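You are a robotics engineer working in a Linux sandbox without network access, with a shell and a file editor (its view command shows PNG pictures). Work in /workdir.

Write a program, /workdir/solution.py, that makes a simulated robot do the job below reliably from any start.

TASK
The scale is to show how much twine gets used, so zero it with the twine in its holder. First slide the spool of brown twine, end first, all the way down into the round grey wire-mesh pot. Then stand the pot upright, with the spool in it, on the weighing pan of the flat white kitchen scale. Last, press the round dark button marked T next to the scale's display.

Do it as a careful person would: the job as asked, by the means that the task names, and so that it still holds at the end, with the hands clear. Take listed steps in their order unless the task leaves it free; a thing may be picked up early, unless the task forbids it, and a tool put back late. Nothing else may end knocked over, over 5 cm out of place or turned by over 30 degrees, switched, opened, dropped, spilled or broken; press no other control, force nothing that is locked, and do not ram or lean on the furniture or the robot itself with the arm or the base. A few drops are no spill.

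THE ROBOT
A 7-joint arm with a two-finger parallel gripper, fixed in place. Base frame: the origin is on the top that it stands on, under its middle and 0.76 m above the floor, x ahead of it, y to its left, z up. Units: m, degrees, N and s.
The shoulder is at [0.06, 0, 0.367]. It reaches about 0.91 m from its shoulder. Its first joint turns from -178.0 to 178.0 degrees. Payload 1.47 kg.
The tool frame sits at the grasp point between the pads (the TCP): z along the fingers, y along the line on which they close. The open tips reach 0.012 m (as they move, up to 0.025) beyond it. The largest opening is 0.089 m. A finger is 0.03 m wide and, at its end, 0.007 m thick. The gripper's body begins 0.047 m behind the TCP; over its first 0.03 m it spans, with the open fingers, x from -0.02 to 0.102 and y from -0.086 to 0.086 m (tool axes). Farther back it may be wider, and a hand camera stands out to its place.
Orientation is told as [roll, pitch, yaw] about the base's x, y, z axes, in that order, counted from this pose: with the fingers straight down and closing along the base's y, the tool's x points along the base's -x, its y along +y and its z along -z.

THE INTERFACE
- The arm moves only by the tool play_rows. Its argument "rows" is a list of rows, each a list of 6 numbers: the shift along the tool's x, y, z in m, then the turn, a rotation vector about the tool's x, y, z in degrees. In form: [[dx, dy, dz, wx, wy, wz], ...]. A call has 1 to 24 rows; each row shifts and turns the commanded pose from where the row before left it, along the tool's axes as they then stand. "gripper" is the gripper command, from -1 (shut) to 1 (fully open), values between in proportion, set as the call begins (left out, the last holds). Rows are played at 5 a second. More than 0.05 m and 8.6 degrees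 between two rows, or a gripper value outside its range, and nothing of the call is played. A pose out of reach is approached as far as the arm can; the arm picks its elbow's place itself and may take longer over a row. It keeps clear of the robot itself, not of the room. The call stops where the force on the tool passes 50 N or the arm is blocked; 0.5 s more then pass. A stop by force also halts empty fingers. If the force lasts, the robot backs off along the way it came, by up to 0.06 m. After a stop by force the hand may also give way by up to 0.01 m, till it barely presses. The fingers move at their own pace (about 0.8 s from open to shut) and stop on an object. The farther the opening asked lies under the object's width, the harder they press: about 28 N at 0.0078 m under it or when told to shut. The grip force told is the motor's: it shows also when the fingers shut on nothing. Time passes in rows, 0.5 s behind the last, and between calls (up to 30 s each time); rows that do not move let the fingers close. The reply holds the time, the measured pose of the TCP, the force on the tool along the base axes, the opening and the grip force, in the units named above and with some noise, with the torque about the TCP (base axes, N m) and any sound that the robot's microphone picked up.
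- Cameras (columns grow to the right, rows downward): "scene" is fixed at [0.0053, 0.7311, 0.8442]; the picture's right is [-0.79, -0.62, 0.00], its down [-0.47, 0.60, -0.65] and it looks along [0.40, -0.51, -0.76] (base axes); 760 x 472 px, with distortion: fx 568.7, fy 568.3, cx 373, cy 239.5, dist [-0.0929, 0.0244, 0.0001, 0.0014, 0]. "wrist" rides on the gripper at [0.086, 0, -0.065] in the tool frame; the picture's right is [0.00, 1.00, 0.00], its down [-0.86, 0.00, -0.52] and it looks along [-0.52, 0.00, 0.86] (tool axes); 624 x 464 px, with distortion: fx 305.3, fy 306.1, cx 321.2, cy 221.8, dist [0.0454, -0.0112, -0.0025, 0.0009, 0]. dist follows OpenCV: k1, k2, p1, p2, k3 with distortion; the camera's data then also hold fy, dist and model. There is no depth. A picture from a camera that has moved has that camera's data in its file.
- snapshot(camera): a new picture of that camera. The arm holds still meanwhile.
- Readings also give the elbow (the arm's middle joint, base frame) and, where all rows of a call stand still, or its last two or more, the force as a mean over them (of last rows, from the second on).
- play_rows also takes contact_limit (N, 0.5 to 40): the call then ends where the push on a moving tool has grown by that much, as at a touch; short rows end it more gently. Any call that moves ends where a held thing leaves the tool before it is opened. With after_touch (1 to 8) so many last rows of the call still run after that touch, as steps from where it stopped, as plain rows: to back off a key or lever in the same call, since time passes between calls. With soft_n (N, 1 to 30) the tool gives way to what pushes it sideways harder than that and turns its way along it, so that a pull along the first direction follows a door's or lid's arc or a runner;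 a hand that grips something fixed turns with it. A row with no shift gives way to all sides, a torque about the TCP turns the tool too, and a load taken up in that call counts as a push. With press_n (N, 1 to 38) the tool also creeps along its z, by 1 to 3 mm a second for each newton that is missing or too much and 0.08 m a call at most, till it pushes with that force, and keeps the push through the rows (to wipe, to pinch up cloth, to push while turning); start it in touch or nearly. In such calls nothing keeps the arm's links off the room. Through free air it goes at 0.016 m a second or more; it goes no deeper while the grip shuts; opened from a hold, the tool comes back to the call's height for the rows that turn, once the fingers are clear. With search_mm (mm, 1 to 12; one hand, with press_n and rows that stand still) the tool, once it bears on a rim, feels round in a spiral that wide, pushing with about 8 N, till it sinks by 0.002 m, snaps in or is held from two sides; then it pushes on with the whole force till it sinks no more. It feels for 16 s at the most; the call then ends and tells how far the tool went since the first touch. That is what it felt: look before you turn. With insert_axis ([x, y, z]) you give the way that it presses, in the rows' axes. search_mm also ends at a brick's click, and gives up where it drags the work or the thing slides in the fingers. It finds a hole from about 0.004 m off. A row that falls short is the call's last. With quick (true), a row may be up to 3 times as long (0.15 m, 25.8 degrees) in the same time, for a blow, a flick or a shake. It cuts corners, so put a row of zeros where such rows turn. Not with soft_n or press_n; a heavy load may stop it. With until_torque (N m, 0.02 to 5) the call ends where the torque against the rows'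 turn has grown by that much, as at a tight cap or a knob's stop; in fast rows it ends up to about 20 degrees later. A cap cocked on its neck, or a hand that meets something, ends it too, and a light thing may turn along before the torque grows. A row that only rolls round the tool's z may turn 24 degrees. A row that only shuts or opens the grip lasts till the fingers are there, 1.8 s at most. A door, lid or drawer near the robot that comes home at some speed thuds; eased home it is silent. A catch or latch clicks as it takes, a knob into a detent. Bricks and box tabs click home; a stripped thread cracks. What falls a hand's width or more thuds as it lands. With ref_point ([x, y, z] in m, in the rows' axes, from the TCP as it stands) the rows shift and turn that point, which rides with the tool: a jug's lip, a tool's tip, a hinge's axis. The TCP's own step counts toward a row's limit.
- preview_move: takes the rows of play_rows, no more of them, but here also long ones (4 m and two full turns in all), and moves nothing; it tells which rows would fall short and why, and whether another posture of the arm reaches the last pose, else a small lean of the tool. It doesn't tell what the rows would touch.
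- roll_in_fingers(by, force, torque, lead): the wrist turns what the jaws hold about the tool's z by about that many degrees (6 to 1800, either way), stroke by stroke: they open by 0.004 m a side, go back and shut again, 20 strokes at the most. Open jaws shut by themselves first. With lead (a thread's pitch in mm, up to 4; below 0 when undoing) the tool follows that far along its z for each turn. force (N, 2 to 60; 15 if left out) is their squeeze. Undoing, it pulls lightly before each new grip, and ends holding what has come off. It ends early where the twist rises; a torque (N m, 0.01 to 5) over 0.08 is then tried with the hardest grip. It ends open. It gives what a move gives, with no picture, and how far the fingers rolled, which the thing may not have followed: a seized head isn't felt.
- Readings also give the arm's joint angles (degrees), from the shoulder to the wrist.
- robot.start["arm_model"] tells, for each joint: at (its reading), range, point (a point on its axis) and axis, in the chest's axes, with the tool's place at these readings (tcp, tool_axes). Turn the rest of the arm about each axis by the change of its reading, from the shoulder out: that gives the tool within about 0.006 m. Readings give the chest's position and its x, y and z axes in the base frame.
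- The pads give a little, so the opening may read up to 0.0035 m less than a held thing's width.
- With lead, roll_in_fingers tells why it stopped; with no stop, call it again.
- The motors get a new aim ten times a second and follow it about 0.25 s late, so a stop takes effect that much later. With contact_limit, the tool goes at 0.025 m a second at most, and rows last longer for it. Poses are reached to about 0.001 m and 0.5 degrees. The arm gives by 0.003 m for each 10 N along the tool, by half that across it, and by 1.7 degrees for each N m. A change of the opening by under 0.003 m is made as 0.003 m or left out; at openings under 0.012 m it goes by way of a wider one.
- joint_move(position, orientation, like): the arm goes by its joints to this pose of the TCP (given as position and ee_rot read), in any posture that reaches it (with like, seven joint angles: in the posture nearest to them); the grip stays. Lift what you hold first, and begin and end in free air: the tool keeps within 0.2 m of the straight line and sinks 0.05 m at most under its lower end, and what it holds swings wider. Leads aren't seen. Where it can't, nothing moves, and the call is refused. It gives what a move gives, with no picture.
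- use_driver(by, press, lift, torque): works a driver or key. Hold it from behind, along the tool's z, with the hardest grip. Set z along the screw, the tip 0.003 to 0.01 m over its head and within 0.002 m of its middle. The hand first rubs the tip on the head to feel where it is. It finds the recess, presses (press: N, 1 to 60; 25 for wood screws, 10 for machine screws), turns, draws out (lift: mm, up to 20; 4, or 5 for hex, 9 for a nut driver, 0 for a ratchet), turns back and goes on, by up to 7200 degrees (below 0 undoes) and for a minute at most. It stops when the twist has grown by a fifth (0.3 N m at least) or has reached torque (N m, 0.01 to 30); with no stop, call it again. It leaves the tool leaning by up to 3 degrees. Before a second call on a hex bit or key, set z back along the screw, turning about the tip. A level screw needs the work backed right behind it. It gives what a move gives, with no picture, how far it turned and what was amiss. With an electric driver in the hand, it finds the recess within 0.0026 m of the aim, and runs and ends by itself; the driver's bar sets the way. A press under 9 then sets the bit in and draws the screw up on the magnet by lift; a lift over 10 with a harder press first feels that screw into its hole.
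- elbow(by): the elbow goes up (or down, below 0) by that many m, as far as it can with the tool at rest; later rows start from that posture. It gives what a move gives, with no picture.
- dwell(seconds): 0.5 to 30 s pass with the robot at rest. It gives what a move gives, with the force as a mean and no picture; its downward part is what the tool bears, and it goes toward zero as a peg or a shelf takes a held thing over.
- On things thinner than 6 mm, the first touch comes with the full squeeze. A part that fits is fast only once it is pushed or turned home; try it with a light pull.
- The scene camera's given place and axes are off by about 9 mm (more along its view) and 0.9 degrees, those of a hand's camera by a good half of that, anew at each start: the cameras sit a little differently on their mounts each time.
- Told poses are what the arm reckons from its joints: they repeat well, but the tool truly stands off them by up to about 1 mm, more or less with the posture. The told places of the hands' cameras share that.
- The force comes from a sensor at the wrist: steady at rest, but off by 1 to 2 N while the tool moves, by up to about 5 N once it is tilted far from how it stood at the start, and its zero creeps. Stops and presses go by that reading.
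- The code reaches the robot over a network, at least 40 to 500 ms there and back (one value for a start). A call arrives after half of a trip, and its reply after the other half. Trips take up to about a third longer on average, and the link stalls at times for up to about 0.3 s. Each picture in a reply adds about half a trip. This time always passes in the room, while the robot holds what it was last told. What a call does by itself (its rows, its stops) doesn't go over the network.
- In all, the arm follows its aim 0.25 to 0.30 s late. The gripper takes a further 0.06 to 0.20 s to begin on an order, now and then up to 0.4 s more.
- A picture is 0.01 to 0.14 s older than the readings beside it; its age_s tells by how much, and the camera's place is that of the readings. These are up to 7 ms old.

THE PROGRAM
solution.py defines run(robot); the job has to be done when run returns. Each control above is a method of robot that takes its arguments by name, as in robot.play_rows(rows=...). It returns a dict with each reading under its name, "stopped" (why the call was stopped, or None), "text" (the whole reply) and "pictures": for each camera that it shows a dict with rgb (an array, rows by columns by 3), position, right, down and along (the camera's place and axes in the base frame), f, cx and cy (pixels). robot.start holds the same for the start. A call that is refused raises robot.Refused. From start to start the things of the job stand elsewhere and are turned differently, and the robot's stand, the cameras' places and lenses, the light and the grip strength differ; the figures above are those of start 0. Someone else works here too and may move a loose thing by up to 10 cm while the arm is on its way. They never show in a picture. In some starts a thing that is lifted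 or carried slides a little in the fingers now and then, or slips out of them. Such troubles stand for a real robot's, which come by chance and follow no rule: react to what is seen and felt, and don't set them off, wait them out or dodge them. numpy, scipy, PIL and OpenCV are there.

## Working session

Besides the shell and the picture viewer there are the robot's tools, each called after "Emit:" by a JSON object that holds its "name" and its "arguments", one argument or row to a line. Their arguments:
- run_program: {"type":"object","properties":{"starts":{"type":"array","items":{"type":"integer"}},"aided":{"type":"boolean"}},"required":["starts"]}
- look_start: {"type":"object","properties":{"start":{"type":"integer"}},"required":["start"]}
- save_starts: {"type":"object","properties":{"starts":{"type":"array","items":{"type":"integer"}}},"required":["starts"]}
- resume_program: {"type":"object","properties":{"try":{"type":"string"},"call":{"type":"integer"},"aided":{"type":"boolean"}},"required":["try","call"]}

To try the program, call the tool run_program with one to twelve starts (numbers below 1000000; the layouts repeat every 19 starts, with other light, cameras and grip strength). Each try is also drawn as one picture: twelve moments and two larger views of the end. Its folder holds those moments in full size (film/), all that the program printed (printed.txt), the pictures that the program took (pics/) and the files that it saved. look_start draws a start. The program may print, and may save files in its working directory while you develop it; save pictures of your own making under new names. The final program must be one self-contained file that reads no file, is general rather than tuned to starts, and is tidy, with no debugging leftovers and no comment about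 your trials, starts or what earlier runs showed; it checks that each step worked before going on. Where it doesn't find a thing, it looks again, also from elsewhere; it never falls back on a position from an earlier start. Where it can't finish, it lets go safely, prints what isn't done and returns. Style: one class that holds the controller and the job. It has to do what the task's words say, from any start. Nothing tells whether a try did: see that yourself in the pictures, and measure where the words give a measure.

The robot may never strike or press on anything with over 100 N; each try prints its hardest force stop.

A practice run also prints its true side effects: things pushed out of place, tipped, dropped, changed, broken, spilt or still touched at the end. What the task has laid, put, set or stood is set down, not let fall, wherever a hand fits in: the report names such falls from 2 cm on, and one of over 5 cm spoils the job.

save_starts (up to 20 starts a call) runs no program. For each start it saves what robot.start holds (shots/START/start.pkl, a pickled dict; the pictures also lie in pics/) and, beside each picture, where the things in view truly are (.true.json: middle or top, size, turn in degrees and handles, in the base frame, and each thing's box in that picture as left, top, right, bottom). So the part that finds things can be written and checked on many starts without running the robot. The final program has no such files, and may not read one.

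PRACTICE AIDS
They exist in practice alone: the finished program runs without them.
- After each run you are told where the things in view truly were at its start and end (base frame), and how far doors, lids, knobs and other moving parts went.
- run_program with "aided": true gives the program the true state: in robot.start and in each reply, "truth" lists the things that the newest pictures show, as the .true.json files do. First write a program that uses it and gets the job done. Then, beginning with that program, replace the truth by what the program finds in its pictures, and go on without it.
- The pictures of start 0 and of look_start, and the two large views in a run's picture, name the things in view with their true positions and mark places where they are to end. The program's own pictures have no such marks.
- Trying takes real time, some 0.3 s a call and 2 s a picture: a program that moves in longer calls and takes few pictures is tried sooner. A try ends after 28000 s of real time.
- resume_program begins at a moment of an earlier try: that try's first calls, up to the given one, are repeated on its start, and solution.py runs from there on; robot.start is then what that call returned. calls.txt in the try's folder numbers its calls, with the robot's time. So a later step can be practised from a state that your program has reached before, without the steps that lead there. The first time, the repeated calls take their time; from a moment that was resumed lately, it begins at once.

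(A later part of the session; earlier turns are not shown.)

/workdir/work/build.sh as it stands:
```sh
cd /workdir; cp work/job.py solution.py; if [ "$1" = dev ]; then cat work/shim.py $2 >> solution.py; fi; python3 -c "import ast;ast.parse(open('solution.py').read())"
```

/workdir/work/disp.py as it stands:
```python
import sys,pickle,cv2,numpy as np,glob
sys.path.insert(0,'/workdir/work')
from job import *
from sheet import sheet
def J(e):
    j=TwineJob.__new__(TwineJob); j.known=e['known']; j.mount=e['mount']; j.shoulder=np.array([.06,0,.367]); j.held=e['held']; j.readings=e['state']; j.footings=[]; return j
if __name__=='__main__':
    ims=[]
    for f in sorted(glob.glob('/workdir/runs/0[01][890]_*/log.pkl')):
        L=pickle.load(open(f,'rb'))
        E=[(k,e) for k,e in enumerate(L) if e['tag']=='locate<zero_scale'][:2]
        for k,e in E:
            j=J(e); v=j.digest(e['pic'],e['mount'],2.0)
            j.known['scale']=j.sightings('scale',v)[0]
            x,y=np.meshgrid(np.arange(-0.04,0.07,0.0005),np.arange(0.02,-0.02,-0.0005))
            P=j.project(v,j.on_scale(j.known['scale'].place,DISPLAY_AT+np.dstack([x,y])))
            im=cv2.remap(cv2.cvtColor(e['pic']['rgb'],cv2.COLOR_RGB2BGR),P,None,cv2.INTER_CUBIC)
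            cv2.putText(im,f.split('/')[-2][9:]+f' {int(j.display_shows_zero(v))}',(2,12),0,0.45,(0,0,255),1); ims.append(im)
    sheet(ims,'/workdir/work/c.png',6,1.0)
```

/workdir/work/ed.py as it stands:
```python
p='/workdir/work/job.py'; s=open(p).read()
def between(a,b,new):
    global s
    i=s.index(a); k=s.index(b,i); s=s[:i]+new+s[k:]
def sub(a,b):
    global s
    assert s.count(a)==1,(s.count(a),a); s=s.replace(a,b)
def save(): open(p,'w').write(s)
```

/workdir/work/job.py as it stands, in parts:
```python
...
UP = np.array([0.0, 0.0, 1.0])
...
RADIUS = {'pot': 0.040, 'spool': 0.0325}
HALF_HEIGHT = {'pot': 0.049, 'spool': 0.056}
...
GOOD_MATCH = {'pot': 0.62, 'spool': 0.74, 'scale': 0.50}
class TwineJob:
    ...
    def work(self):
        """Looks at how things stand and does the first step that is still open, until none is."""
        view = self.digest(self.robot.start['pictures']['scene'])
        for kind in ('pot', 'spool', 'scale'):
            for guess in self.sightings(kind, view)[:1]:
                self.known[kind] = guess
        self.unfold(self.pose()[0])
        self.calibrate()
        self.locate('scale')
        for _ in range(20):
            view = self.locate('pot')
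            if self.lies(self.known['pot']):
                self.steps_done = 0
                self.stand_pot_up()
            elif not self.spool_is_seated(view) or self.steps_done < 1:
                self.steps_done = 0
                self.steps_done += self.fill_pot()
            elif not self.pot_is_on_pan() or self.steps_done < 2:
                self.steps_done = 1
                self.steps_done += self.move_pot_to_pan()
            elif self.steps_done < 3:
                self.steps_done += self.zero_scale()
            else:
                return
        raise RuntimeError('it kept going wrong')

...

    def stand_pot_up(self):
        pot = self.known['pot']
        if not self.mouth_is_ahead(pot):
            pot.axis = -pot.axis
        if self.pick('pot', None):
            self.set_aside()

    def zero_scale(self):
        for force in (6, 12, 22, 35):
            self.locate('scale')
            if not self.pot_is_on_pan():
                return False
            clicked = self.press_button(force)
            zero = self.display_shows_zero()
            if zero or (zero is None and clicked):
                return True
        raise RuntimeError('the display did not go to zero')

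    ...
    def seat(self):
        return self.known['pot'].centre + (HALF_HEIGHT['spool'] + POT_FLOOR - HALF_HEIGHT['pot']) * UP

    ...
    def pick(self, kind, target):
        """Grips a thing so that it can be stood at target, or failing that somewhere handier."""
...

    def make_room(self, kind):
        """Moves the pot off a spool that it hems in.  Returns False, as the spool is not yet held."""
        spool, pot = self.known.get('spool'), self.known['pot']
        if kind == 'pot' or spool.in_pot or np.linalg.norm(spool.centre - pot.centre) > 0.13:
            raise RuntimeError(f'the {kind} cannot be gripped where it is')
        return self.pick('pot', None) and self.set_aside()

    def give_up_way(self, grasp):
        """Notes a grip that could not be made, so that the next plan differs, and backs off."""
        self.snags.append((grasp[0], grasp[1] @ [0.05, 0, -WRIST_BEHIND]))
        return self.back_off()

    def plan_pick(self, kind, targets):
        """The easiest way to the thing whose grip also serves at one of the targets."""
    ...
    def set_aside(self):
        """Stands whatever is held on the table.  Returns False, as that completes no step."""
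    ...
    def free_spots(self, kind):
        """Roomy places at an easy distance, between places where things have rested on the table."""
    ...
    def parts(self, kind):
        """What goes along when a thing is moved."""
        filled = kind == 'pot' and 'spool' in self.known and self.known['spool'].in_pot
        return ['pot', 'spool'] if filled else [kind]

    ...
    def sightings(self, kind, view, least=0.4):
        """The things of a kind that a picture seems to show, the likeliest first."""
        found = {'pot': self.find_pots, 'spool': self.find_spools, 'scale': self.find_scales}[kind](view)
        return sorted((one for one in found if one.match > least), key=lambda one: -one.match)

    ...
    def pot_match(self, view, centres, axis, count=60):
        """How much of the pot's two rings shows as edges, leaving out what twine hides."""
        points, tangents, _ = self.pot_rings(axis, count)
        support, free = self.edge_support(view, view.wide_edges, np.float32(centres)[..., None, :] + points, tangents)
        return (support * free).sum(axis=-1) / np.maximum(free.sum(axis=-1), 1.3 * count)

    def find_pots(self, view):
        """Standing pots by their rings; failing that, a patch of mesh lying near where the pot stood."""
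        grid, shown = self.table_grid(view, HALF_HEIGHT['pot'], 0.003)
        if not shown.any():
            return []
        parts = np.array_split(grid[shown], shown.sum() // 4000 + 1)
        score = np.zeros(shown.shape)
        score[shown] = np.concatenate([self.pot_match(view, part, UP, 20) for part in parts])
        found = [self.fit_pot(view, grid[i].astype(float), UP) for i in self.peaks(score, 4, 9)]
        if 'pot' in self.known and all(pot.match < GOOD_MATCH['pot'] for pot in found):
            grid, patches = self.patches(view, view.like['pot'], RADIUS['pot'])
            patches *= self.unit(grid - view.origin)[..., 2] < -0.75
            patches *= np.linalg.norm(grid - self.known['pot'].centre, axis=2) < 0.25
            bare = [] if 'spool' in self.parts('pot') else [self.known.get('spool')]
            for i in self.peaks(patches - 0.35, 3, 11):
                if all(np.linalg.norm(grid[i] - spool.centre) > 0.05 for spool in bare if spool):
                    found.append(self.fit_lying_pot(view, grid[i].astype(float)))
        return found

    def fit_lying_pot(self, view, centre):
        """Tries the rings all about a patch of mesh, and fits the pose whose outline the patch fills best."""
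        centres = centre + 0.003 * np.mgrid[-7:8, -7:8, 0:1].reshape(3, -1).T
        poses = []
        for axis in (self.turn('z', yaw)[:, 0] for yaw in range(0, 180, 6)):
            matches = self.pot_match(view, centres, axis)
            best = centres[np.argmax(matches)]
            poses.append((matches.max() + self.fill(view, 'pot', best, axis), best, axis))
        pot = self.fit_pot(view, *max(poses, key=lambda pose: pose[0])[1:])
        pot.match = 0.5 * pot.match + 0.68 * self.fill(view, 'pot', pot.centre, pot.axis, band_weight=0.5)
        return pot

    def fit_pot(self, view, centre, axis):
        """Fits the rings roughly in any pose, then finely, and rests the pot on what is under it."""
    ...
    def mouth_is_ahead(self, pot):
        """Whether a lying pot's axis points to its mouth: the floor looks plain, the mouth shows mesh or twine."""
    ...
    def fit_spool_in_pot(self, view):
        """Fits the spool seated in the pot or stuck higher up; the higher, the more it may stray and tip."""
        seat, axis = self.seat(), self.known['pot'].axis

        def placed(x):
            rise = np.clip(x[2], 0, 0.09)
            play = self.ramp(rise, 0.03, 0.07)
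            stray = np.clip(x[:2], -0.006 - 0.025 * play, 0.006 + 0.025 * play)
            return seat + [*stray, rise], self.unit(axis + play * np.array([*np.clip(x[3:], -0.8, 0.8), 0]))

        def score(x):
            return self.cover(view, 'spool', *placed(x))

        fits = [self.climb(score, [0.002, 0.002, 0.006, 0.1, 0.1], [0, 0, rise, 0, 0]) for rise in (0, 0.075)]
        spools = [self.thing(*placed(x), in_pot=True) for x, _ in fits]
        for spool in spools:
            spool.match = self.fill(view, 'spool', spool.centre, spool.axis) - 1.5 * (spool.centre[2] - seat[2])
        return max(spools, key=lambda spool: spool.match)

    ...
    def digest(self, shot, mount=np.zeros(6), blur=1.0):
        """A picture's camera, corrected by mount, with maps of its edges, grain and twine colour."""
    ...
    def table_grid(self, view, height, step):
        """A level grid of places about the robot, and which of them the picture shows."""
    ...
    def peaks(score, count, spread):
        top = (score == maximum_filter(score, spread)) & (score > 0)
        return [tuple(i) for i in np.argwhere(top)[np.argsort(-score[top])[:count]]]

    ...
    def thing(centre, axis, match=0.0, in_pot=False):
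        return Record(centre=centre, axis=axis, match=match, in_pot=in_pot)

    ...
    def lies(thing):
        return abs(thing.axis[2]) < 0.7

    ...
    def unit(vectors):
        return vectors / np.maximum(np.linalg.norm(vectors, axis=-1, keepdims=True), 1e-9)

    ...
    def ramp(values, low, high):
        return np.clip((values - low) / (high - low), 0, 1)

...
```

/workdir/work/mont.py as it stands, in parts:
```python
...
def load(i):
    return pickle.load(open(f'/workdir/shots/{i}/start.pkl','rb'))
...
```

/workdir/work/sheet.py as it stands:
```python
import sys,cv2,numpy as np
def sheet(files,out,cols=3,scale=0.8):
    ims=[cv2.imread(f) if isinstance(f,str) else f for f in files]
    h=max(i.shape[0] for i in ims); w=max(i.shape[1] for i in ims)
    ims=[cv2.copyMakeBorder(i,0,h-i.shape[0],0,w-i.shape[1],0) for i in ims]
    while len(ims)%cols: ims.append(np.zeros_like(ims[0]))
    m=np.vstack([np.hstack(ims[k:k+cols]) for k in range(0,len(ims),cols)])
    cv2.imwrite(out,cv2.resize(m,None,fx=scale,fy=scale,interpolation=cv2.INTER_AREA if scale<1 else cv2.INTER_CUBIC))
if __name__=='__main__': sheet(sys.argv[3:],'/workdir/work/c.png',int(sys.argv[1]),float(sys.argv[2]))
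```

```bash
cd /workdir/work; python3 - <<'E'
from ed import *
between("    def stand_pot_up(self):","    def zero_scale(self):",'''    def stand_pot_up(self, view):
        pot = self.known['pot']
        for spool in self.sightings('spool', view, GOOD_MATCH['spool'])[:1]:
            spool.in_pot = np.linalg.norm(spool.centre - pot.centre) < 0.05
            self.known['spool'] = spool
        if not self.mouth_is_ahead(pot):
            pot.axis = -pot.axis
        if self.pick('pot', None):
            self.set_aside()

''')
sub("self.stand_pot_up()","self.stand_pot_up(view)")
between("    def make_room(self, kind):","    def give_up_way(self, grasp):",'''    def make_room(self, kind):
        """Moves the pot away from a spool that it hems in, or the other way round.  Returns False."""
        other = 'pot' if kind == 'spool' else 'spool'
        hemmed = (other in self.known and self.parts('pot') == ['pot']
                  and np.linalg.norm(self.known[kind].centre - self.known[other].centre) < 0.13)
        if not hemmed or self.plan_pick(other, self.free_spots(other))[0] is None:
            raise RuntimeError(f'the {kind} cannot be gripped where it is')
        return self.pick(other, None) and self.set_aside()

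''')
save()
E
cd ..; (cat work/pre_mishap.py; echo "MODE=['full','rim','rim','rim','edge']") > /tmp/pre.py; bash work/build.sh dev /tmp/pre.py; python3 -c "import solution"
```

```text
(no output)
```

Emit:
{"name": "run_program", "arguments": {
  "starts": [3,2,17,8,6,5,9,18],
  "aided": true
}}

```text
start 3: the program ran to its end; ended at 142 s after 76 calls; force stops 0; side effects: pen pot tipped; spool on the floor; picture: runs/022_start3/film.png
truly, at the start (base frame, m): cord spool middle [0.255, -0.187, 0.056], turned -79.0 degrees; pen pot middle [0.24, -0.354, 0.049], turned -52.0 degrees; kitchen scale pan top [0.473, -0.447, 0.018], turned -45.0 degrees; kitchen scale tare button middle [0.438, -0.559, 0.019], slid to -0.0 (shut 0.0, open 0.002); red and white braid middle [0.429, 0.082, 0.087], its own corners [[0.283, 0.002, 0.003], [0.294, -0.024, 0.003], [0.511, 0.133, 0.03], [0.49, 0.152, 0.029]], 63% lying open; flat-back pearl middle [0.657, -0.053, 0.006], turned -45.0 degrees; flat-back pearl middle [0.692, -0.071, 0.006], turned -45.0 degrees; ribbon rose middle [0.674, -0.019, 0.01], turned 49.0 degrees; flat-back pearl middle [0.709, -0.109, 0.006], turned -45.0 degrees; ribbon rose middle [0.699, -0.033, 0.01], turned 62.0 degrees; flat-back pearl middle [0.732, -0.116, 0.006], turned -45.0 degrees; ribbon rose middle [0.733, -0.064, 0.01], turned -12.0 degrees; unfinished rope basket middle [0.43, 0.132, 0.089], turned 137.0 degrees; trim tray middle [0.732, -0.06, 0.009], turned -45.0 degrees; flat-back pearl middle [0.747, -0.148, 0.006], turned -45.0 degrees; clothes peg middle [0.736, -0.23, 0.005], turned 95.0 degrees
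truly, at the end (base frame, m): kitchen scale pan top [0.473, -0.447, 0.018], turned -45.0 degrees; kitchen scale tare button middle [0.438, -0.559, 0.019], slid to -0.0 (shut 0.0, open 0.002); peeled glue drip middle [-0.132, 0.438, 0.001], turned 35.0 degrees; drip tile middle [-0.036, 0.41, 0.004], turned -41.0 degrees; peeled glue drip middle [-0.115, 0.468, 0.001], turned -45.0 degrees; glue gun cord middle [0.014, 0.293, 0.006]; peeled glue drip middle [-0.103, 0.491, 0.001], turned -5.0 degrees; glue gun plug middle [-0.085, 0.594, 0.043], turned -45.0 degrees; hot glue stick middle [0.038, 0.484, 0.005], turned 45.0 degrees; hot glue stick middle [0.051, 0.497, 0.005], turned 45.0 degrees; hot glue stick middle [0.065, 0.511, 0.005], turned 45.0 degrees; fan plug middle [-0.007, 0.672, 0.043], turned 135.0 degrees; loaded glue stick middle [0.211, 0.168, 0.113], slid to 0.0 (shut 0.0, open 0.1)
truly, parts that move: kitchen scale tare button slides from 0 (shut) to 2 (open) mm: -0 at the start, -0 to -0 on the way, -0 at the end; loaded glue stick slides from 0 (shut) to 100 (open) mm: 0 at the start, 0 to 0 on the way, 0 at the end; glue gun trigger turns from 0 (shut) to 22 (open) degrees: -0 at the start, -0 to -0 on the way, -0 at the end; glue gun switch slides from 0 (shut) to 7 (open) mm: 7 at the start, 7 to 7 on the way, 7 at the end; feed collar slides from 0 (shut) to 6 (open) mm: -0 at the start, -0 to -0 on the way, -0 at the end; wire stand turns from 0 (shut) to 70 (open) degrees: -0 at the start, -0 to -0 on the way, -0 at the end; desk fan vanes turns from 0 (shut) to 180 (open) degrees: 0 at the start, 0 to 0 on the way, 0 at the end; desk fan speed dial turns from 0 (shut) to 120 (open) degrees: 0 at the start, 0 to 0 on the way, 0 at the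 end
Stopped, because the pot is nowhere to be seen. Not done: put the spool into the pot; stand the pot on the pan; zero the scale.

start 2: the program ran to its end; ended at 280 s after 140 calls; force stops 0; side effects: none; picture: runs/022_start2/film.png
truly, at the start (base frame, m): cord spool middle [0.34, -0.078, 0.056], turned -141.0 degrees; pen pot middle [0.405, 0.034, 0.049], turned -115.0 degrees; kitchen scale pan top [0.669, 0.018, 0.018], turned 0.0 degrees; kitchen scale tare button middle [0.724, -0.086, 0.019], slid to -0.0 (shut 0.0, open 0.002)
truly, at the end (base frame, m): cord spool middle [0.667, 0.015, 0.078], turned -131.0 degrees; pen pot middle [0.667, 0.015, 0.067], turned -133.0 degrees; kitchen scale tare button middle [0.724, -0.086, 0.019], slid to -0.0 (shut 0.0, open 0.002); kitchen scale middle [0.669, 0.0, 0.009], turned 0.0 degrees; green and white spare braid middle [0.505, 0.155, 0.003], its own corners [[0.755, 0.141, 0.003], [0.755, 0.169, 0.003], [0.255, 0.169, 0.003], [0.255, 0.141, 0.003]], 100% lying open; length of red ribbon middle [0.52, 0.204, 0.0], its own corners [[0.72, 0.21, 0.0], [0.719, 0.223, 0.0], [0.32, 0.198, 0.0], [0.321, 0.185, 0.0]], 100% lying open; length of white cord middle [0.498, 0.27, 0.002]
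truly, parts that move: kitchen scale tare button slides from 0 (shut) to 2 (open) mm: -0 at the start, -0 to 0.9 on the way, -0 at the end; peg jaw turns from 0 (shut) to 14 (open) degrees: -0 at the start, -0 to -0 on the way, -0 at the end; peg jaw turns from 0 (shut) to 14 (open) degrees: -0 at the start, -0 to -0 on the way, -0 at the end; peg jaw turns from 0 (shut) to 14 (open) degrees: -0 at the start, -0 to -0 on the way, -0 at the end
Done: the spool is in the pot, the pot is on the pan, and the scale is zeroed.

start 17: the program ran to its end; ended at 402 s after 230 calls; force stops 0; side effects: none; picture: runs/022_start17/film.png
truly, at the start (base frame, m): cord spool middle [0.494, 0.098, 0.056], turned -171.0 degrees; pen pot middle [0.374, 0.063, 0.049], turned -172.0 degrees; kitchen scale pan top [0.792, -0.032, 0.018], turned 0.0 degrees; kitchen scale tare button middle [0.847, -0.136, 0.019], slid to -0.0 (shut 0.0, open 0.002)
truly, at the end (base frame, m): cord spool middle [0.79, -0.03, 0.078], turned -177.0 degrees; pen pot middle [0.79, -0.031, 0.067], turned -151.0 degrees; kitchen scale tare button middle [0.847, -0.136, 0.019], slid to -0.0 (shut 0.0, open 0.002); kitchen scale middle [0.792, -0.05, 0.009], turned 0.0 degrees; green and white spare braid middle [0.855, 0.105, 0.003], its own corners [[1.105, 0.091, 0.003], [1.105, 0.119, 0.003], [0.605, 0.119, 0.003], [0.605, 0.091, 0.003]], 100% lying open; length of red ribbon middle [0.87, 0.154, 0.0], its own corners [[1.07, 0.16, 0.0], [1.069, 0.173, 0.0], [0.67, 0.148, 0.0], [0.671, 0.135, 0.0]], 100% lying open; length of white cord middle [0.848, 0.22, 0.002]; clothes peg middle [0.833, 0.308, 0.005], turned 140.0 degrees; peg jaw middle [0.834, 0.316, 0.005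], turned to -0.0 degrees (shut 0.0, open 14.0)
truly, parts that move: kitchen scale tare button slides from 0 (shut) to 2 (open) mm: -0 at the start, -0 to -0 on the way, -0 at the end; loaded glue stick slides from 0 (shut) to 100 (open) mm: 0 at the start, 0 to 0 on the way, 0 at the end; glue gun trigger turns from 0 (shut) to 22 (open) degrees: -0 at the start, -0 to -0 on the way, -0 at the end; glue gun switch slides from 0 (shut) to 7 (open) mm: 7 at the start, 7 to 7 on the way, 7 at the end; feed collar slides from 0 (shut) to 6 (open) mm: -0 at the start, -0 to -0 on the way, -0 at the end; wire stand turns from 0 (shut) to 70 (open) degrees: -0 at the start, -0 to -0 on the way, -0 at the end; peg jaw turns from 0 (shut) to 14 (open) degrees: -0 at the start, -0 to -0 on the way, -0 at the end; peg jaw turns from 0 (shut) to 14 (open) degrees: -0 at the start, -0 to -0 on the way, -0 at the end
Done: the spool is in the pot, the pot is on the pan, and the scale is zeroed.

start 8: the program ran to its end; ended at 244 s after 138 calls; force stops 0; side effects: none; picture: runs/022_start8/film.png
truly, at the start (base frame, m): cord spool middle [0.315, -0.344, 0.056], turned -142.0 degrees; pen pot middle [0.468, -0.348, 0.049], turned 134.0 degrees; kitchen scale pan top [0.577, -0.551, 0.018], turned -45.0 degrees; kitchen scale tare button middle [0.542, -0.663, 0.019], slid to -0.0 (shut 0.0, open 0.002)
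truly, at the end (base frame, m): cord spool middle [0.576, -0.55, 0.078], turned -142.0 degrees; pen pot middle [0.577, -0.55, 0.067], turned 118.0 degrees; kitchen scale tare button middle [0.542, -0.663, 0.019], slid to -0.0 (shut 0.0, open 0.002); kitchen scale middle [0.564, -0.563, 0.009], turned -45.0 degrees; green and white spare braid middle [0.608, -0.389, 0.003], its own corners [[0.775, -0.575, 0.003], [0.795, -0.555, 0.003], [0.441, -0.202, 0.003], [0.422, -0.222, 0.003]], 100% lying open; length of red ribbon middle [0.654, -0.365, 0.0], its own corners [[0.799, -0.502, 0.0], [0.808, -0.492, 0.0], [0.508, -0.227, 0.0], [0.499, -0.237, 0.0]], 100% lying open; length of white cord middle [0.685, -0.303, 0.002]; clothes peg middle [0.736, -0.23, 0.005], turned 95.0 degrees; peg jaw middle [0.743, -0.225, 0.005], turned to -0.0 degrees (shut 0.0, open 14.0)
truly, parts that move: kitchen scale tare button slides from 0 (shut) to 2 (open) mm: -0 at the start, -0 to -0 on the way, -0 at the end; peg jaw turns from 0 (shut) to 14 (open) degrees: -0 at the start, -0 to -0 on the way, -0 at the end; peg jaw turns from 0 (shut) to 14 (open) degrees: -0 at the start, -0 to -0 on the way, -0 at the end; peg jaw turns from 0 (shut) to 14 (open) degrees: -0 at the start, -0 to -0 on the way, -0 at the end; peg jaw turns from 0 (shut) to 14 (open) degrees: -0 at the start, -0 to -0 on the way, -0 at the end
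Done: the spool is in the pot, the pot is on the pan, and the scale is zeroed.

start 6: the program ran to its end; ended at 272 s after 159 calls; force stops 0; side effects: none; picture: runs/022_start6/film.png
truly, at the start (base frame, m): cord spool middle [0.429, -0.149, 0.056], turned -17.0 degrees; pen pot middle [0.375, -0.314, 0.049], turned 173.0 degrees; kitchen scale pan top [0.51, -0.484, 0.018], turned -45.0 degrees; kitchen scale tare button middle [0.475, -0.597, 0.019], slid to -0.0 (shut 0.0, open 0.002); red and white braid middle [0.429, 0.082, 0.087], its own corners [[0.283, 0.002, 0.003], [0.294, -0.024, 0.003], [0.511, 0.133, 0.03], [0.49, 0.152, 0.029]], 63% lying open; kitchen scale middle [0.497, -0.497, 0.009], turned -45.0 degrees; green and white spare braid middle [0.608, -0.389, 0.003], its own corners [[0.775, -0.575, 0.003], [0.795, -0.555, 0.003], [0.441, -0.202, 0.003], [0.422, -0.222, 0.003]], 100% lying open; unfinished rope basket middle [0.43, 0.132, 0.089], turned 137.0 degrees; loaded glue stick middle [0.211, 0.168, 0.113], slid to 0.0 (shut 0.0, open 0.1); length of red ribbon middle [0.654, -0.365, 0.0], its own corners [[0.799, -0.502, 0.0], [0.808, -0.492, 0.0], [0.508, -0.227, 0.0], [0.499, -0.237, 0.0]], 100% lying open; length of white cord middle [0.685, -0.303, 0.002]
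truly, at the end (base frame, m): cord spool middle [0.51, -0.48, 0.078], turned 146.0 degrees; pen pot middle [0.51, -0.481, 0.067], turned -2.0 degrees; kitchen scale pan top [0.51, -0.484, 0.018], turned -45.0 degrees; kitchen scale tare button middle [0.475, -0.597, 0.019], slid to -0.0 (shut 0.0, open 0.002); kitchen scale middle [0.497, -0.497, 0.009], turned -45.0 degrees; green and white spare braid middle [0.608, -0.389, 0.003], its own corners [[0.775, -0.575, 0.003], [0.795, -0.555, 0.003], [0.441, -0.202, 0.003], [0.422, -0.222, 0.003]], 100% lying open; length of red ribbon middle [0.654, -0.365, 0.0], its own corners [[0.799, -0.502, 0.0], [0.808, -0.492, 0.0], [0.508, -0.227, 0.0], [0.499, -0.237, 0.0]], 100% lying open; length of white cord middle [0.685, -0.303, 0.002]; clothes peg middle [0.736, -0.23, 0.005], turned 95.0 degrees; peg jaw middle [0.743, -0.225, 0.005], turned to -0.0 degrees (shut 0.0, open 14.0)
truly, parts that move: kitchen scale tare button slides from 0 (shut) to 2 (open) mm: -0 at the start, -0 to 0.8 on the way, -0 at the end; loaded glue stick slides from 0 (shut) to 100 (open) mm: 0 at the start, 0 to 0 on the way, 0 at the end; peg jaw turns from 0 (shut) to 14 (open) degrees: -0 at the start, -0 to -0 on the way, -0 at the end; peg jaw turns from 0 (shut) to 14 (open) degrees: -0 at the start, -0 to -0 on the way, -0 at the end; peg jaw turns from 0 (shut) to 14 (open) degrees: -0 at the start, -0 to -0 on the way, -0 at the end
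Done: the spool is in the pot, the pot is on the pan, and the scale is zeroed.

start 5: the program ran to its end; ended at 528 s after 318 calls; force stops 0; side effects: none; picture: runs/022_start5/film.png
truly, at the start (base frame, m): cord spool middle [0.429, 0.32, 0.056], turned -62.0 degrees; pen pot middle [0.297, 0.359, 0.049], turned 7.0 degrees; kitchen scale pan top [0.497, 0.522, 0.018], turned 45.0 degrees; kitchen scale tare button middle [0.609, 0.487, 0.019], slid to -0.0 (shut 0.0, open 0.002); kitchen scale middle [0.509, 0.509, 0.009], turned 45.0 degrees; green and white spare braid middle [0.318, 0.537, 0.003], its own corners [[0.505, 0.704, 0.003], [0.485, 0.724, 0.003], [0.132, 0.37, 0.003], [0.151, 0.351, 0.003]], 100% lying open; length of red ribbon middle [0.294, 0.583, 0.0], its own corners [[0.432, 0.728, 0.0], [0.422, 0.737, 0.0], [0.157, 0.437, 0.0], [0.167, 0.428, 0.0]], 100% lying open
truly, at the end (base frame, m): cord spool middle [0.315, 0.349, 0.127], turned -97.0 degrees; pen pot middle [0.297, 0.359, 0.049], turned 7.0 degrees; kitchen scale pan top [0.497, 0.522, 0.018], turned 45.0 degrees; kitchen scale tare button middle [0.609, 0.487, 0.019], slid to -0.0 (shut 0.0, open 0.002); green and white spare braid middle [0.318, 0.537, 0.003], its own corners [[0.505, 0.704, 0.003], [0.485, 0.724, 0.003], [0.132, 0.37, 0.003], [0.151, 0.351, 0.003]], 100% lying open; length of red ribbon middle [0.294, 0.583, 0.0], its own corners [[0.432, 0.728, 0.0], [0.422, 0.737, 0.0], [0.157, 0.437, 0.0], [0.167, 0.428, 0.0]], 100% lying open; kitchen scale middle [0.509, 0.509, 0.009], turned 45.0 degrees; length of white cord middle [0.232, 0.614, 0.002]
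truly, parts that move: kitchen scale tare button slides from 0 (shut) to 2 (open) mm: -0 at the start, -0 to -0 on the way, -0 at the end; peg jaw turns from 0 (shut) to 14 (open) degrees: -0 at the start, -0 to -0 on the way, -0 at the end; loaded glue stick slides from 0 (shut) to 100 (open) mm: 0 at the start, 0 to 0 on the way, 0 at the end; peg jaw turns from 0 (shut) to 14 (open) degrees: -0 at the start, -0 to -0 on the way, -0 at the end; peg jaw turns from 0 (shut) to 14 (open) degrees: -0 at the start, -0 to -0 on the way, -0 at the end
Stopped, because it kept going wrong. Not done: put the spool into the pot; stand the pot on the pan; zero the scale.

start 9: the program ran to its end; ended at 197 s after 107 calls; force stops 0; side effects: none; picture: runs/022_start9/film.png
truly, at the start (base frame, m): cord spool middle [0.279, 0.351, 0.056], turned 94.0 degrees; pen pot middle [0.361, 0.27, 0.049], turned -3.0 degrees; kitchen scale pan top [0.546, 0.571, 0.018], turned 45.0 degrees; kitchen scale tare button middle [0.658, 0.537, 0.019], slid to -0.0 (shut 0.0, open 0.002); green and white spare braid middle [0.318, 0.537, 0.003], its own corners [[0.505, 0.704, 0.003], [0.485, 0.724, 0.003], [0.132, 0.37, 0.003], [0.151, 0.351, 0.003]], 100% lying open; length of red ribbon middle [0.294, 0.583, 0.0], its own corners [[0.432, 0.728, 0.0], [0.422, 0.737, 0.0], [0.157, 0.437, 0.0], [0.167, 0.428, 0.0]], 100% lying open; length of white cord middle [0.232, 0.614, 0.002]; kitchen scale middle [0.559, 0.558, 0.009], turned 45.0 degrees; clothes peg middle [0.16, 0.666, 0.005], turned -175.0 degrees; peg jaw middle [0.155, 0.672, 0.005], turned to -0.0 degrees (shut 0.0, open 14.0)
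truly, at the end (base frame, m): cord spool middle [0.546, 0.569, 0.078], turned 112.0 degrees; pen pot middle [0.543, 0.571, 0.067], turned 8.0 degrees; kitchen scale pan top [0.546, 0.571, 0.018], turned 45.0 degrees; kitchen scale tare button middle [0.658, 0.537, 0.019], slid to -0.0 (shut 0.0, open 0.002); kitchen scale middle [0.559, 0.558, 0.009], turned 45.0 degrees; green and white spare braid middle [0.318, 0.537, 0.003], its own corners [[0.505, 0.704, 0.003], [0.485, 0.724, 0.003], [0.132, 0.37, 0.003], [0.151, 0.351, 0.003]], 100% lying open; length of red ribbon middle [0.294, 0.583, 0.0], its own corners [[0.432, 0.728, 0.0], [0.422, 0.737, 0.0], [0.157, 0.437, 0.0], [0.167, 0.428, 0.0]], 100% lying open; length of white cord middle [0.232, 0.614, 0.002]
truly, parts that move: kitchen scale tare button slides from 0 (shut) to 2 (open) mm: -0 at the start, -0 to -0 on the way, -0 at the end; peg jaw turns from 0 (shut) to 14 (open) degrees: -0 at the start, -0 to -0 on the way, -0 at the end; peg jaw turns from 0 (shut) to 14 (open) degrees: -0 at the start, -0 to -0 on the way, -0 at the end; peg jaw turns from 0 (shut) to 14 (open) degrees: -0 at the start, -0 to -0 on the way, -0 at the end
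Done: the spool is in the pot, the pot is on the pan, and the scale is zeroed.

start 18: the program ran to its end; ended at 375 s after 211 calls; force stops 0; side effects: none; picture: runs/022_start18/film.png
truly, at the start (base frame, m): cord spool middle [-0.004, -0.184, 0.056], turned -72.0 degrees; pen pot middle [0.209, 0.14, 0.049], turned 143.0 degrees; kitchen scale pan top [0.41, 0.226, 0.018], turned 45.0 degrees; kitchen scale tare button middle [0.523, 0.192, 0.019], slid to -0.0 (shut 0.0, open 0.002); kitchen scale middle [0.423, 0.213, 0.009], turned 45.0 degrees; green and white spare braid middle [0.248, 0.325, 0.003], its own corners [[0.434, 0.492, 0.003], [0.414, 0.512, 0.003], [0.061, 0.158, 0.003], [0.081, 0.139, 0.003]], 100% lying open; length of red ribbon middle [0.224, 0.37, 0.0], its own corners [[0.361, 0.516, 0.0], [0.351, 0.525, 0.0], [0.086, 0.225, 0.0], [0.096, 0.216, 0.0]], 100% lying open
truly, at the end (base frame, m): cord spool middle [0.223, 0.132, 0.127], turned 178.0 degrees; pen pot middle [0.205, 0.144, 0.049], turned 147.0 degrees; kitchen scale pan top [0.41, 0.226, 0.018], turned 45.0 degrees; kitchen scale tare button middle [0.523, 0.192, 0.019], slid to -0.0 (shut 0.0, open 0.002); green and white spare braid middle [0.248, 0.325, 0.003], its own corners [[0.434, 0.492, 0.003], [0.414, 0.512, 0.003], [0.061, 0.158, 0.003], [0.081, 0.139, 0.003]], 100% lying open; kitchen scale middle [0.423, 0.213, 0.009], turned 45.0 degrees; length of red ribbon middle [0.224, 0.37, 0.0], its own corners [[0.361, 0.516, 0.0], [0.351, 0.525, 0.0], [0.086, 0.225, 0.0], [0.096, 0.216, 0.0]], 100% lying open; length of white cord middle [0.162, 0.402, 0.002]; clothes peg middle [0.089, 0.453, 0.005], turned -175.0 degrees
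truly, parts that move: kitchen scale tare button slides from 0 (shut) to 2 (open) mm: -0 at the start, -0 to -0 on the way, -0 at the end; peg jaw turns from 0 (shut) to 14 (open) degrees: -0 at the start, -0 to -0 on the way, -0 at the end; loaded glue stick slides from 0 (shut) to 100 (open) mm: 0 at the start, 0 to 0 on the way, 0 at the end; glue gun trigger turns from 0 (shut) to 22 (open) degrees: -0 at the start, -0 to -0 on the way, -0 at the end; feed collar slides from 0 (shut) to 6 (open) mm: -0 at the start, -0 to -0 on the way, -0 at the end; bottom left trim cabinet drawer slides from 0 (shut) to 109 (open) mm: 0 at the start, 0 to 0 on the way, 0 at the end; bottom second trim cabinet drawer slides from 0 (shut) to 109 (open) mm: 0 at the start, 0 to 0 on the way, 0 at the end; third left trim cabinet drawer slides from 0 (shut) to 109 (open) mm: 0 at the start, 0 to 0 on the way, 0 at the end
Stopped, because the pot is nowhere to be seen. Not done: put the spool into the pot; stand the pot on the pan; zero the scale.
```

```bash
cd /workdir; python3 work/ev.py runs/022_* | cut -c1-900; for r in 5 18; do grep -a -A22 PRE runs/022_start$r/out.txt | cut -c1-200; done
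```

```text
022_start17 P(e4) cal W P S plan0/-3,0 st0.99 SLIP PRE rim ([0.431, 0.021, 0.04], 90) ([0.543, -0.015, 0.033], 90) P(z0.0) mouthF planNone/ plan50/-23,15 st0.85 again(z0.0) pickF P(z0.0) mouthF planNone/ plan80/-23,31 st0.75 again(z0.0) st0.79 down P S(z0.0) planNone/ plan55/-17,15 st0.99 again(z0.0) st0.95 down P S plan0/-4,0 st0.99 held past.76 slideT P in.86 ~pv ~pv ~pv ~pv ~pv ~pv ~pv ~pv ~pv ~pv ~pv ~pv plan15/-7,0 st0.53 carryF down P in.87 ~pv ~pv ~pv ~pv ~pv ~pv ~pv ~pv ~pv ~pv ~pv ~pv ~pv ~pv ~pv ~pv ~pv ~pv ~pv ~pv ~pv ~pv ~pv ~pv ~pv ~pv ~pv ~pv ~pv ~pv ~pv ~pv ~pv ~pv ~pv ~pv ~pv plan35/52,0 st0.57 down P in.94 W click v displT P in.94
022_start18 P(e7) cal W P S plan-20/-1,0 again(e11)(z0.97) pickF P S(z0.0) planNone/ plan55/7,-31 st1.0 again(z0.0) st0.97 down P S plan-15/-4,0 st0.99 SLIP pickF P S plan-15/-4,0 st0.99 SLIP PRE rim ([0.205, 0.144, 0.049], 0) ([0.223, 0.132, 0.127], 126) ?s ?w ?s ?w ?s ?w ?s ?w ?s ?w ?s ?w ?s
022_start2 P cal W P S plan0/-4,0 st0.99 held past.74 slideT P in.88(e4) plan0/4,0 st0.63 SLIP PRE edge ([0.471, 0.079, 0.039], 91) ([0.46, 0.08, 0.036], 91) P(e4)(z0.0) mouthF planNone/ plan-40/-12,0 st0.51 again(e4)(z0.0) st0.33 down P in.90(e4) plan5/-1,0 in.93 st0.88 held past.68 slideT P in.85 plan0/-1,0 st0.64 down P in.85 W(e4) click v displT P in.86
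022_start3 P cal W P S plan-5/4,0 st0.99 SLIP PRE rim ([0.063, -0.983, -0.72], 90) ([0.269, -0.901, -0.727], 90) ?s ?w ?s ?w ?s ?w ?s ?w ?s ?w ?s ?w ?s
022_start5 P(e4) cal W P S plan0/-1,0 st0.99 SLIP PRE rim ([0.297, 0.359, 0.049], 0) ([0.315, 0.349, 0.127], 72) P(e22)(z0.0) mouthT planNone/ planNone/ plan0/-8,0 planNone/ plan0/-8,0 pickF pickF P(e26)(z0.0) mouthT planNone/ planNone/ plan-15/52,0 planNone/ plan-15/52,0 againNone pickF pickF P(e61)(z0.0) mouthT planNone/ planNone/ plan20/-28,0 planNone/ plan20/-28,0 againNone pickF pickF P(e22)(z0.0) mouthT planNone/ planNone/ plan-20/-8,0 planNone/ plan-20/-8,0 pickF pickF P(e19)(z0.0) mouthT planNone/ planNone/ plan-15/-48,0 planNone/ plan-15/-48,0 againNone pickF pickF P(e19)(z0.0) mouthT planNone/ planNone/ plan-25/22,0 planNone/ plan-25/22,0 againNone pickF pickF P(e19)(z0.0) mouthT planNone/ planNone/ ~pv ~pv plan-30/-28,0 planNone/ ~pv ~pv plan-30/-28,0 pickF pickF P(e20)(z0.0) mouthT planNone/ planNone/ ~pv ~pv ~pv ~pv ~pv ~pv plan35/2,0 planNone/ ~pv ~pv ~pv ~pv ~pv ~pv plan35
022_start6 P cal W P S plan0/2,0 st0.99 SLIP carryF P S plan0/-3,0 st0.99 held past.79 slideT P in.86 planNone/ plan0/5,0 st0.6 SLIP PRE full ([0.358, -0.323, 0.039], 91) ([0.348, -0.332, 0.035], 91) P(e7)(z0.0) mouthF planNone/ plan50/-85,0 st0.65 again(e7)(z0.0) st0.37 down P in.86 plan-5/-5,0 in.81 st0.71 held past.81 slideT P in.88 plan0/4,0 st0.55 down P in.84 W click v displT P in.84
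022_start8 P(e4) cal W P S plan0/3,0 st0.98 held past.78 slideT P in.87 plan15/0,0 st0.6 SLIP PRE edge ([0.481, -0.389, 0.039], 91) ([0.472, -0.379, 0.036], 91) P(z0.0) mouthT planNone/ plan-45/-11,0 st0.41 again(z0.0) st0.23 down P in.89 plan5/11,0 in.93 st0.87 held past.74 slideT P in.87 plan15/1,0 st0.61 down P in.90 W click v displT P in.89
022_start9 P(e5) cal W P S plan0/22,0 st0.97 SLIP PRE rim ([0.355, 0.272, 0.049], 0) ([0.373, 0.26, 0.127], 54) P in.68(z0.67) planNone/ plan35/-60,0 st0.91 again(z0.67) st0.83 down P S plan0/-2,0 st0.97 held past.76 slideT P in.88(e4) plan15/-3,0 st0.54 down P in.89 W click v displT P in.89
PRE rim ([0.297, 0.359, 0.049], 0) ([0.315, 0.349, 0.127], 72)
set_aside False (0s)
    #32 play_ 56.3 [0.2972, 0.359, 0.2396] [-0.1, -0.1, -123.4] F [-0.2, 0.1, -0.2] w 0.0888 0.0 q [50, -1, 6, 133, 0, 48, 0]  
    #33 pic 10 wrist locate<work
locate pot [0.275 0.341 0.04 ] ax [0.7  0.71 0.  ] m 0.72 err [-21.6 -18.   -9. ] tilt 0 (1s)
    #35 play_ 60.0 [0.3929, 0.5012, 0.2391] [-0.2, -15.2, -123.4] F [0.0, 0.1, 0.5] w 0.0888 0.1 q [54, 45, 4, 64, -2, 86, 1]  
    #36 pic 11 wrist mouth_is_ahead<stand_pot_up
    #38 play_ 66.7 [0.0853, 0.3079, 0.2403] [-0.1, 59.9, 179.2] F [-0.2, 0.1, -0.1] w 0.0888 0.0 q [34, 13, 87, 144, -56, 90, 156]  
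    #39 pic 12 wrist mouth_is_ahead<stand_pot_up
mouth_is_ahead True (0s)
plan_pick ('pot', None) (0s)
plan_pick ('pot', None) (3s)
plan_pick ('spool', ('lean', 0, 'spins', -8, 0)) (1s)
plan_pick ('spool', None) (0s)
plan_pick ('spool', ('lean', 0, 'spins', -8, 0)) (1s)
    #42 play_ 76.7 [0.2847, 0.3642, 0.2393] [-0.4, -0.3, -129.8] F [-0.1, -0.1, -0.1] w 0.0888 0.1 q [-23, 71, 102, 127, -68, 87, 56]  
    #43 play_ 80.2 [0.2853, 0.3641, 0.1785] [-0.2, -0.2, -130.0] F [-0.5, -0.2, 0.5] w 0.0888 0.5 q [-22, 73, 93, 130, -75, 82, 57] stopped in row 13: the force on the tool changed by as much  
    #44 play_ 82.0 [0.2848, 0.3641, 0.2488] [-0.3, -0.2, -130.0] F [-0.3, 0.1, -0.1] w 0.0888 0.0 q [-23, 70, 103, 127, -66, 88, 55]  
pick False (1s)
pick False (5s)
    #45 play_ 83.2 [0.2845, 0.3641, 0.3305] [-0.4, -0.1, -130.0] F [0.1, 0.1, -0.2] w 0.0888 0.1 q [-22, 66, 112, 120, -58, 95, 54]  
    #46 joint 86.2 [0.2739, 0.3385, 0.3305] [0.0, 0.1, -122.5] F [-0.1, 0.3, 0.3] w 0.0888 0.0 q [55, -13, 2, 130, 0, 63, 0]  
    #47 play_ 87.4 [0.2747, 0.3406, 0.2387] [0.1, -0.3, -121.9] F [-0.5, -0.1, 0.1] w 0.0888 0.0 q [55, -5, 3, 138, 0, 47, 0]  
PRE rim ([0.205, 0.144, 0.049], 0) ([0.223, 0.132, 0.127], 126)
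set_aside False (0s)
    #118 play_ 232.6 [0.2213, 0.151, 0.2406] [0.2, -5.2, -136.6] F [0.2, 0.6, -0.3] w 0.0883 0.1 q [7, -52, 37, 165, 29, 69, -25]  
    #119 pic 22 wrist locate<work
    #120 play_ 235.4 [0.2206, 0.1521, 0.3504] [0.3, -5.0, -136.6] F [0.7, 0.7, 0.2] w 0.0883 0.1 q [5, -56, 28, 150, 20, 88, -25]  
    #121 play_ 236.3 [0.2092, 0.1415, 0.3508] [0.4, -0.2, -136.6] F [0.1, 0.4, 0.6] w 0.0883 0.1 q [7, -64, 24, 154, 21, 88, -26]  
    #122 pic 23 wrist locate<work
    #123 play_ 239.1 [0.2156, 0.1547, 0.2403] [0.2, -5.2, -135.2] F [-0.1, 0.5, 0.6] w 0.0883 0.0 q [8, -52, 37, 165, 30, 69, -26]  
    #124 pic 24 wrist locate<work
    #125 pic 25 scene guesses<locate
    #126 play_ 243.7 [0.2154, 0.1551, 0.3502] [0.3, -5.2, -135.1] F [0.5, 0.7, 0.1] w 0.0883 0.1 q [5, -56, 28, 150, 21, 88, -26]  
    #127 play_ 244.8 [0.1929, 0.154, 0.3501] [0.2, -0.3, -131.1] F [-0.3, 0.6, 0.5] w 0.0883 0.1 q [10, -66, 25, 154, 22, 89, -28]  
    #128 pic 26 wrist locate<work
    #129 play_ 247.6 [0.215, 0.1547, 0.2403] [0.3, -5.3, -134.9] F [0.1, 0.6, 0.6] w 0.0883 0.1 q [7, -53, 38, 165, 30, 70, -26]  
    #130 pic 27 wrist locate<work
    #131 play_ 250.0 [0.2158, 0.1557, 0.3501] [0.3, -4.9, -135.0] F [-0.1, 0.2, 0.2] w 0.0883 0.1 q [5, -57, 28, 150, 21, 88, -26]  
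    #132 play_ 252.3 [0.3666, 0.2583, 0.3495] [0.5, 37.5, -139.6] F [-0.4, 0.2, 0.0] w 0.0883 0.1 q [7, -43, 36, 158, 51, 28, -36]  
    #133 pic 28 wrist guesses<locate
    #134 play_ 256.3 [0.2081, 0.1442, 0.3507] [0.1, -0.2, -135.9] F [0.5, 0.4, 0.0] w 0.0883 0.0 q [7, -64, 24, 154, 22, 88, -26]  
    #135 pic 29 wrist locate<work
    #136 play_ 259.0 [0.2151, 0.1547, 0.2404] [0.4, -5.5, -135.2] F [0.2, 0.4, 0.6] w 0.0883 0.0 q [7, -53, 38, 165, 30, 70, -26]  
    #137 pic 30 wrist locate<work
    #138 pic 31 scene guesses<locate
```

```bash
cd /workdir/work; python3 - <<'E'
from ed import *
sub("""            play = self.ramp(rise, 0.03, 0.07)
            stray = np.clip(x[:2], -0.006 - 0.025 * play, 0.006 + 0.025 * play)
            return seat + [*stray, rise], self.unit(axis + play * np.array([*np.clip(x[3:], -0.8, 0.8), 0]))
""","""            play = self.ramp(rise, 0.03, 0.06)
            stray = np.clip(x[:2], -0.006 - 0.025 * play, 0.006 + 0.025 * play)
            return seat + [*stray, rise], Rotation.from_rotvec([*(play * x[3:]), 0]).apply(axis)
""")
sub("[0.002, 0.002, 0.006, 0.1, 0.1], [0, 0, rise, 0, 0])","[0.002, 0.002, 0.006, 0.2, 0.2], [0, 0, rise, 0, 0])")
between("    def find_pots(self, view):","    def fit_lying_pot(self, view, centre):",'''    def find_pots(self, view):
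        """Standing pots by their rings; failing that, the known pot under a spool on its rim, or toppled."""
        grid, shown = self.table_grid(view, HALF_HEIGHT['pot'], 0.003)
        if not shown.any():
            return []
        parts = np.array_split(grid[shown], shown.sum() // 4000 + 1)
        score = np.zeros(shown.shape)
        score[shown] = np.concatenate([self.pot_match(view, part, UP, 20) for part in parts])
        found = [self.fit_pot(view, grid[i].astype(float), UP) for i in self.peaks(score, 4, 9)]
        last = self.known.get('pot')
        if last is None or any(pot.match > GOOD_MATCH['pot'] for pot in found):
            return found
        spool = self.fit_spool_in_pot(view)
        if spool.match > GOOD_MATCH['spool'] and spool.centre[2] > self.seat()[2] + 0.05 and not self.lies(last):
            return [self.thing(last.centre, last.axis, spool.match)]
        return found + self.find_lying_pots(view, last)

    def find_lying_pots(self, view, last):
        """Patches of mesh under the camera and near where the pot last was, other than the bare spool."""
        grid, patches = self.patches(view, view.like['pot'], RADIUS['pot'])
        patches *= self.unit(grid - view.origin)[..., 2] < -0.75
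        patches *= np.linalg.norm(grid - last.centre, axis=2) < 0.25
        if 'spool' in self.known and not self.known['spool'].in_pot:
            patches *= np.linalg.norm(grid - self.known['spool'].centre, axis=2) > 0.05
        return [self.fit_lying_pot(view, grid[i].astype(float)) for i in self.peaks(patches - 0.35, 3, 11)]

''')
save()
E
cat > t_perch.py <<'E'
from disp import *
for r,k in (('022_start5',10),('022_start18',22),('022_start9',10),('020_start3',22),('020_start8',19)):
    L=pickle.load(open(f'/workdir/runs/{r}/log.pkl','rb')); e=L[k]
    j=J(e); v=j.digest(e['pic'],e['mount'],2.0); S=e['truth']['cord spool']
    s=j.fit_spool_in_pot(v); p=j.sightings('pot',v)[0]
    print(r,e['tag'],round(s.match,2),np.round((s.centre-S['centre'])*1e3),np.round(s.axis,2),round(np.degrees(np.arccos(s.axis[2]))),S['tilt'],'pot',np.round((p.centre-e['truth']['pen pot']['centre'])*1e3),p.axis,p.match)
E
python3 t_perch.py; python3 t_inpot.py | grep -A7 "out, high"
```

```text
022_start5 locate<work 0.86 [-0. -2. -3.] [ 0.82 -0.48  0.3 ] 73 72 pot [ 0. -0.  0.] [0. 0. 1.] 0.8600241892443985
022_start18 locate<work 0.86 [-1. -0.  0.] [ 0.67 -0.44  0.59] 54 126 pot [ 4. -4.  0.] [0. 0. 1.] 0.8575316561111326
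022_start9 locate<work 0.87 [-1. -0. -1.] [ 0.68 -0.44  0.58] 54 54 pot [-2. -2.  0.] [0. 0. 1.] 0.6679513342160461
020_start3 locate<work 0.82 [-1. -2.  2.] [ 0.01 -0.03  1.  ] 2 180 pot [-1. -1.  0.] [0. 0. 1.] 0.8488381723092197
020_start8 locate<work 0.87 [-1.  1. -0.] [-0.35 -0.33  0.88] 29 28 pot [-0.  1.  0.] [0. 0. 1.] 0.7390522974188584
out, high
('016_start2', 6, np.False_, np.float64(0.46), [83.0, 15.0, 87.0], 25, 90, -0.016, np.float64(0.117))
('016_start2', 10, np.False_, np.float64(0.46), [80.0, 14.0, 88.0], 25, 90, -0.017, np.float64(0.113))
('016_start9', 6, np.False_, np.float64(0.46), [61.0, 13.0, 84.0], 21, 90, -0.016, np.float64(0.09))
('012_start26', 6, np.False_, np.float64(0.38), [65.0, -5.0, 68.0], 25, 20, 0.009, np.float64(0.1))
('015_start2', 6, np.False_, np.float64(0.36), [68.0, 56.0, 87.0], 32, 90, -0.016, np.float64(0.133))
('020_start6', 13, np.False_, np.float64(0.35), [45.0, -94.0, 97.0], 27, 90, -0.016, np.float64(0.137))
perched
```

```bash
cd /workdir/work; python3 - <<'E'
from ed import *
sub("""            return [self.thing(last.centre, last.axis, spool.match)]
""","""            last.match = spool.match
            return [last]
""")
save()
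E
cd ..; (cat work/pre_mishap.py; echo "MODE=['rim']") > /tmp/pre.py; bash work/build.sh dev /tmp/pre.py; python3 -c "import solution"
```

```text
(no output)
```

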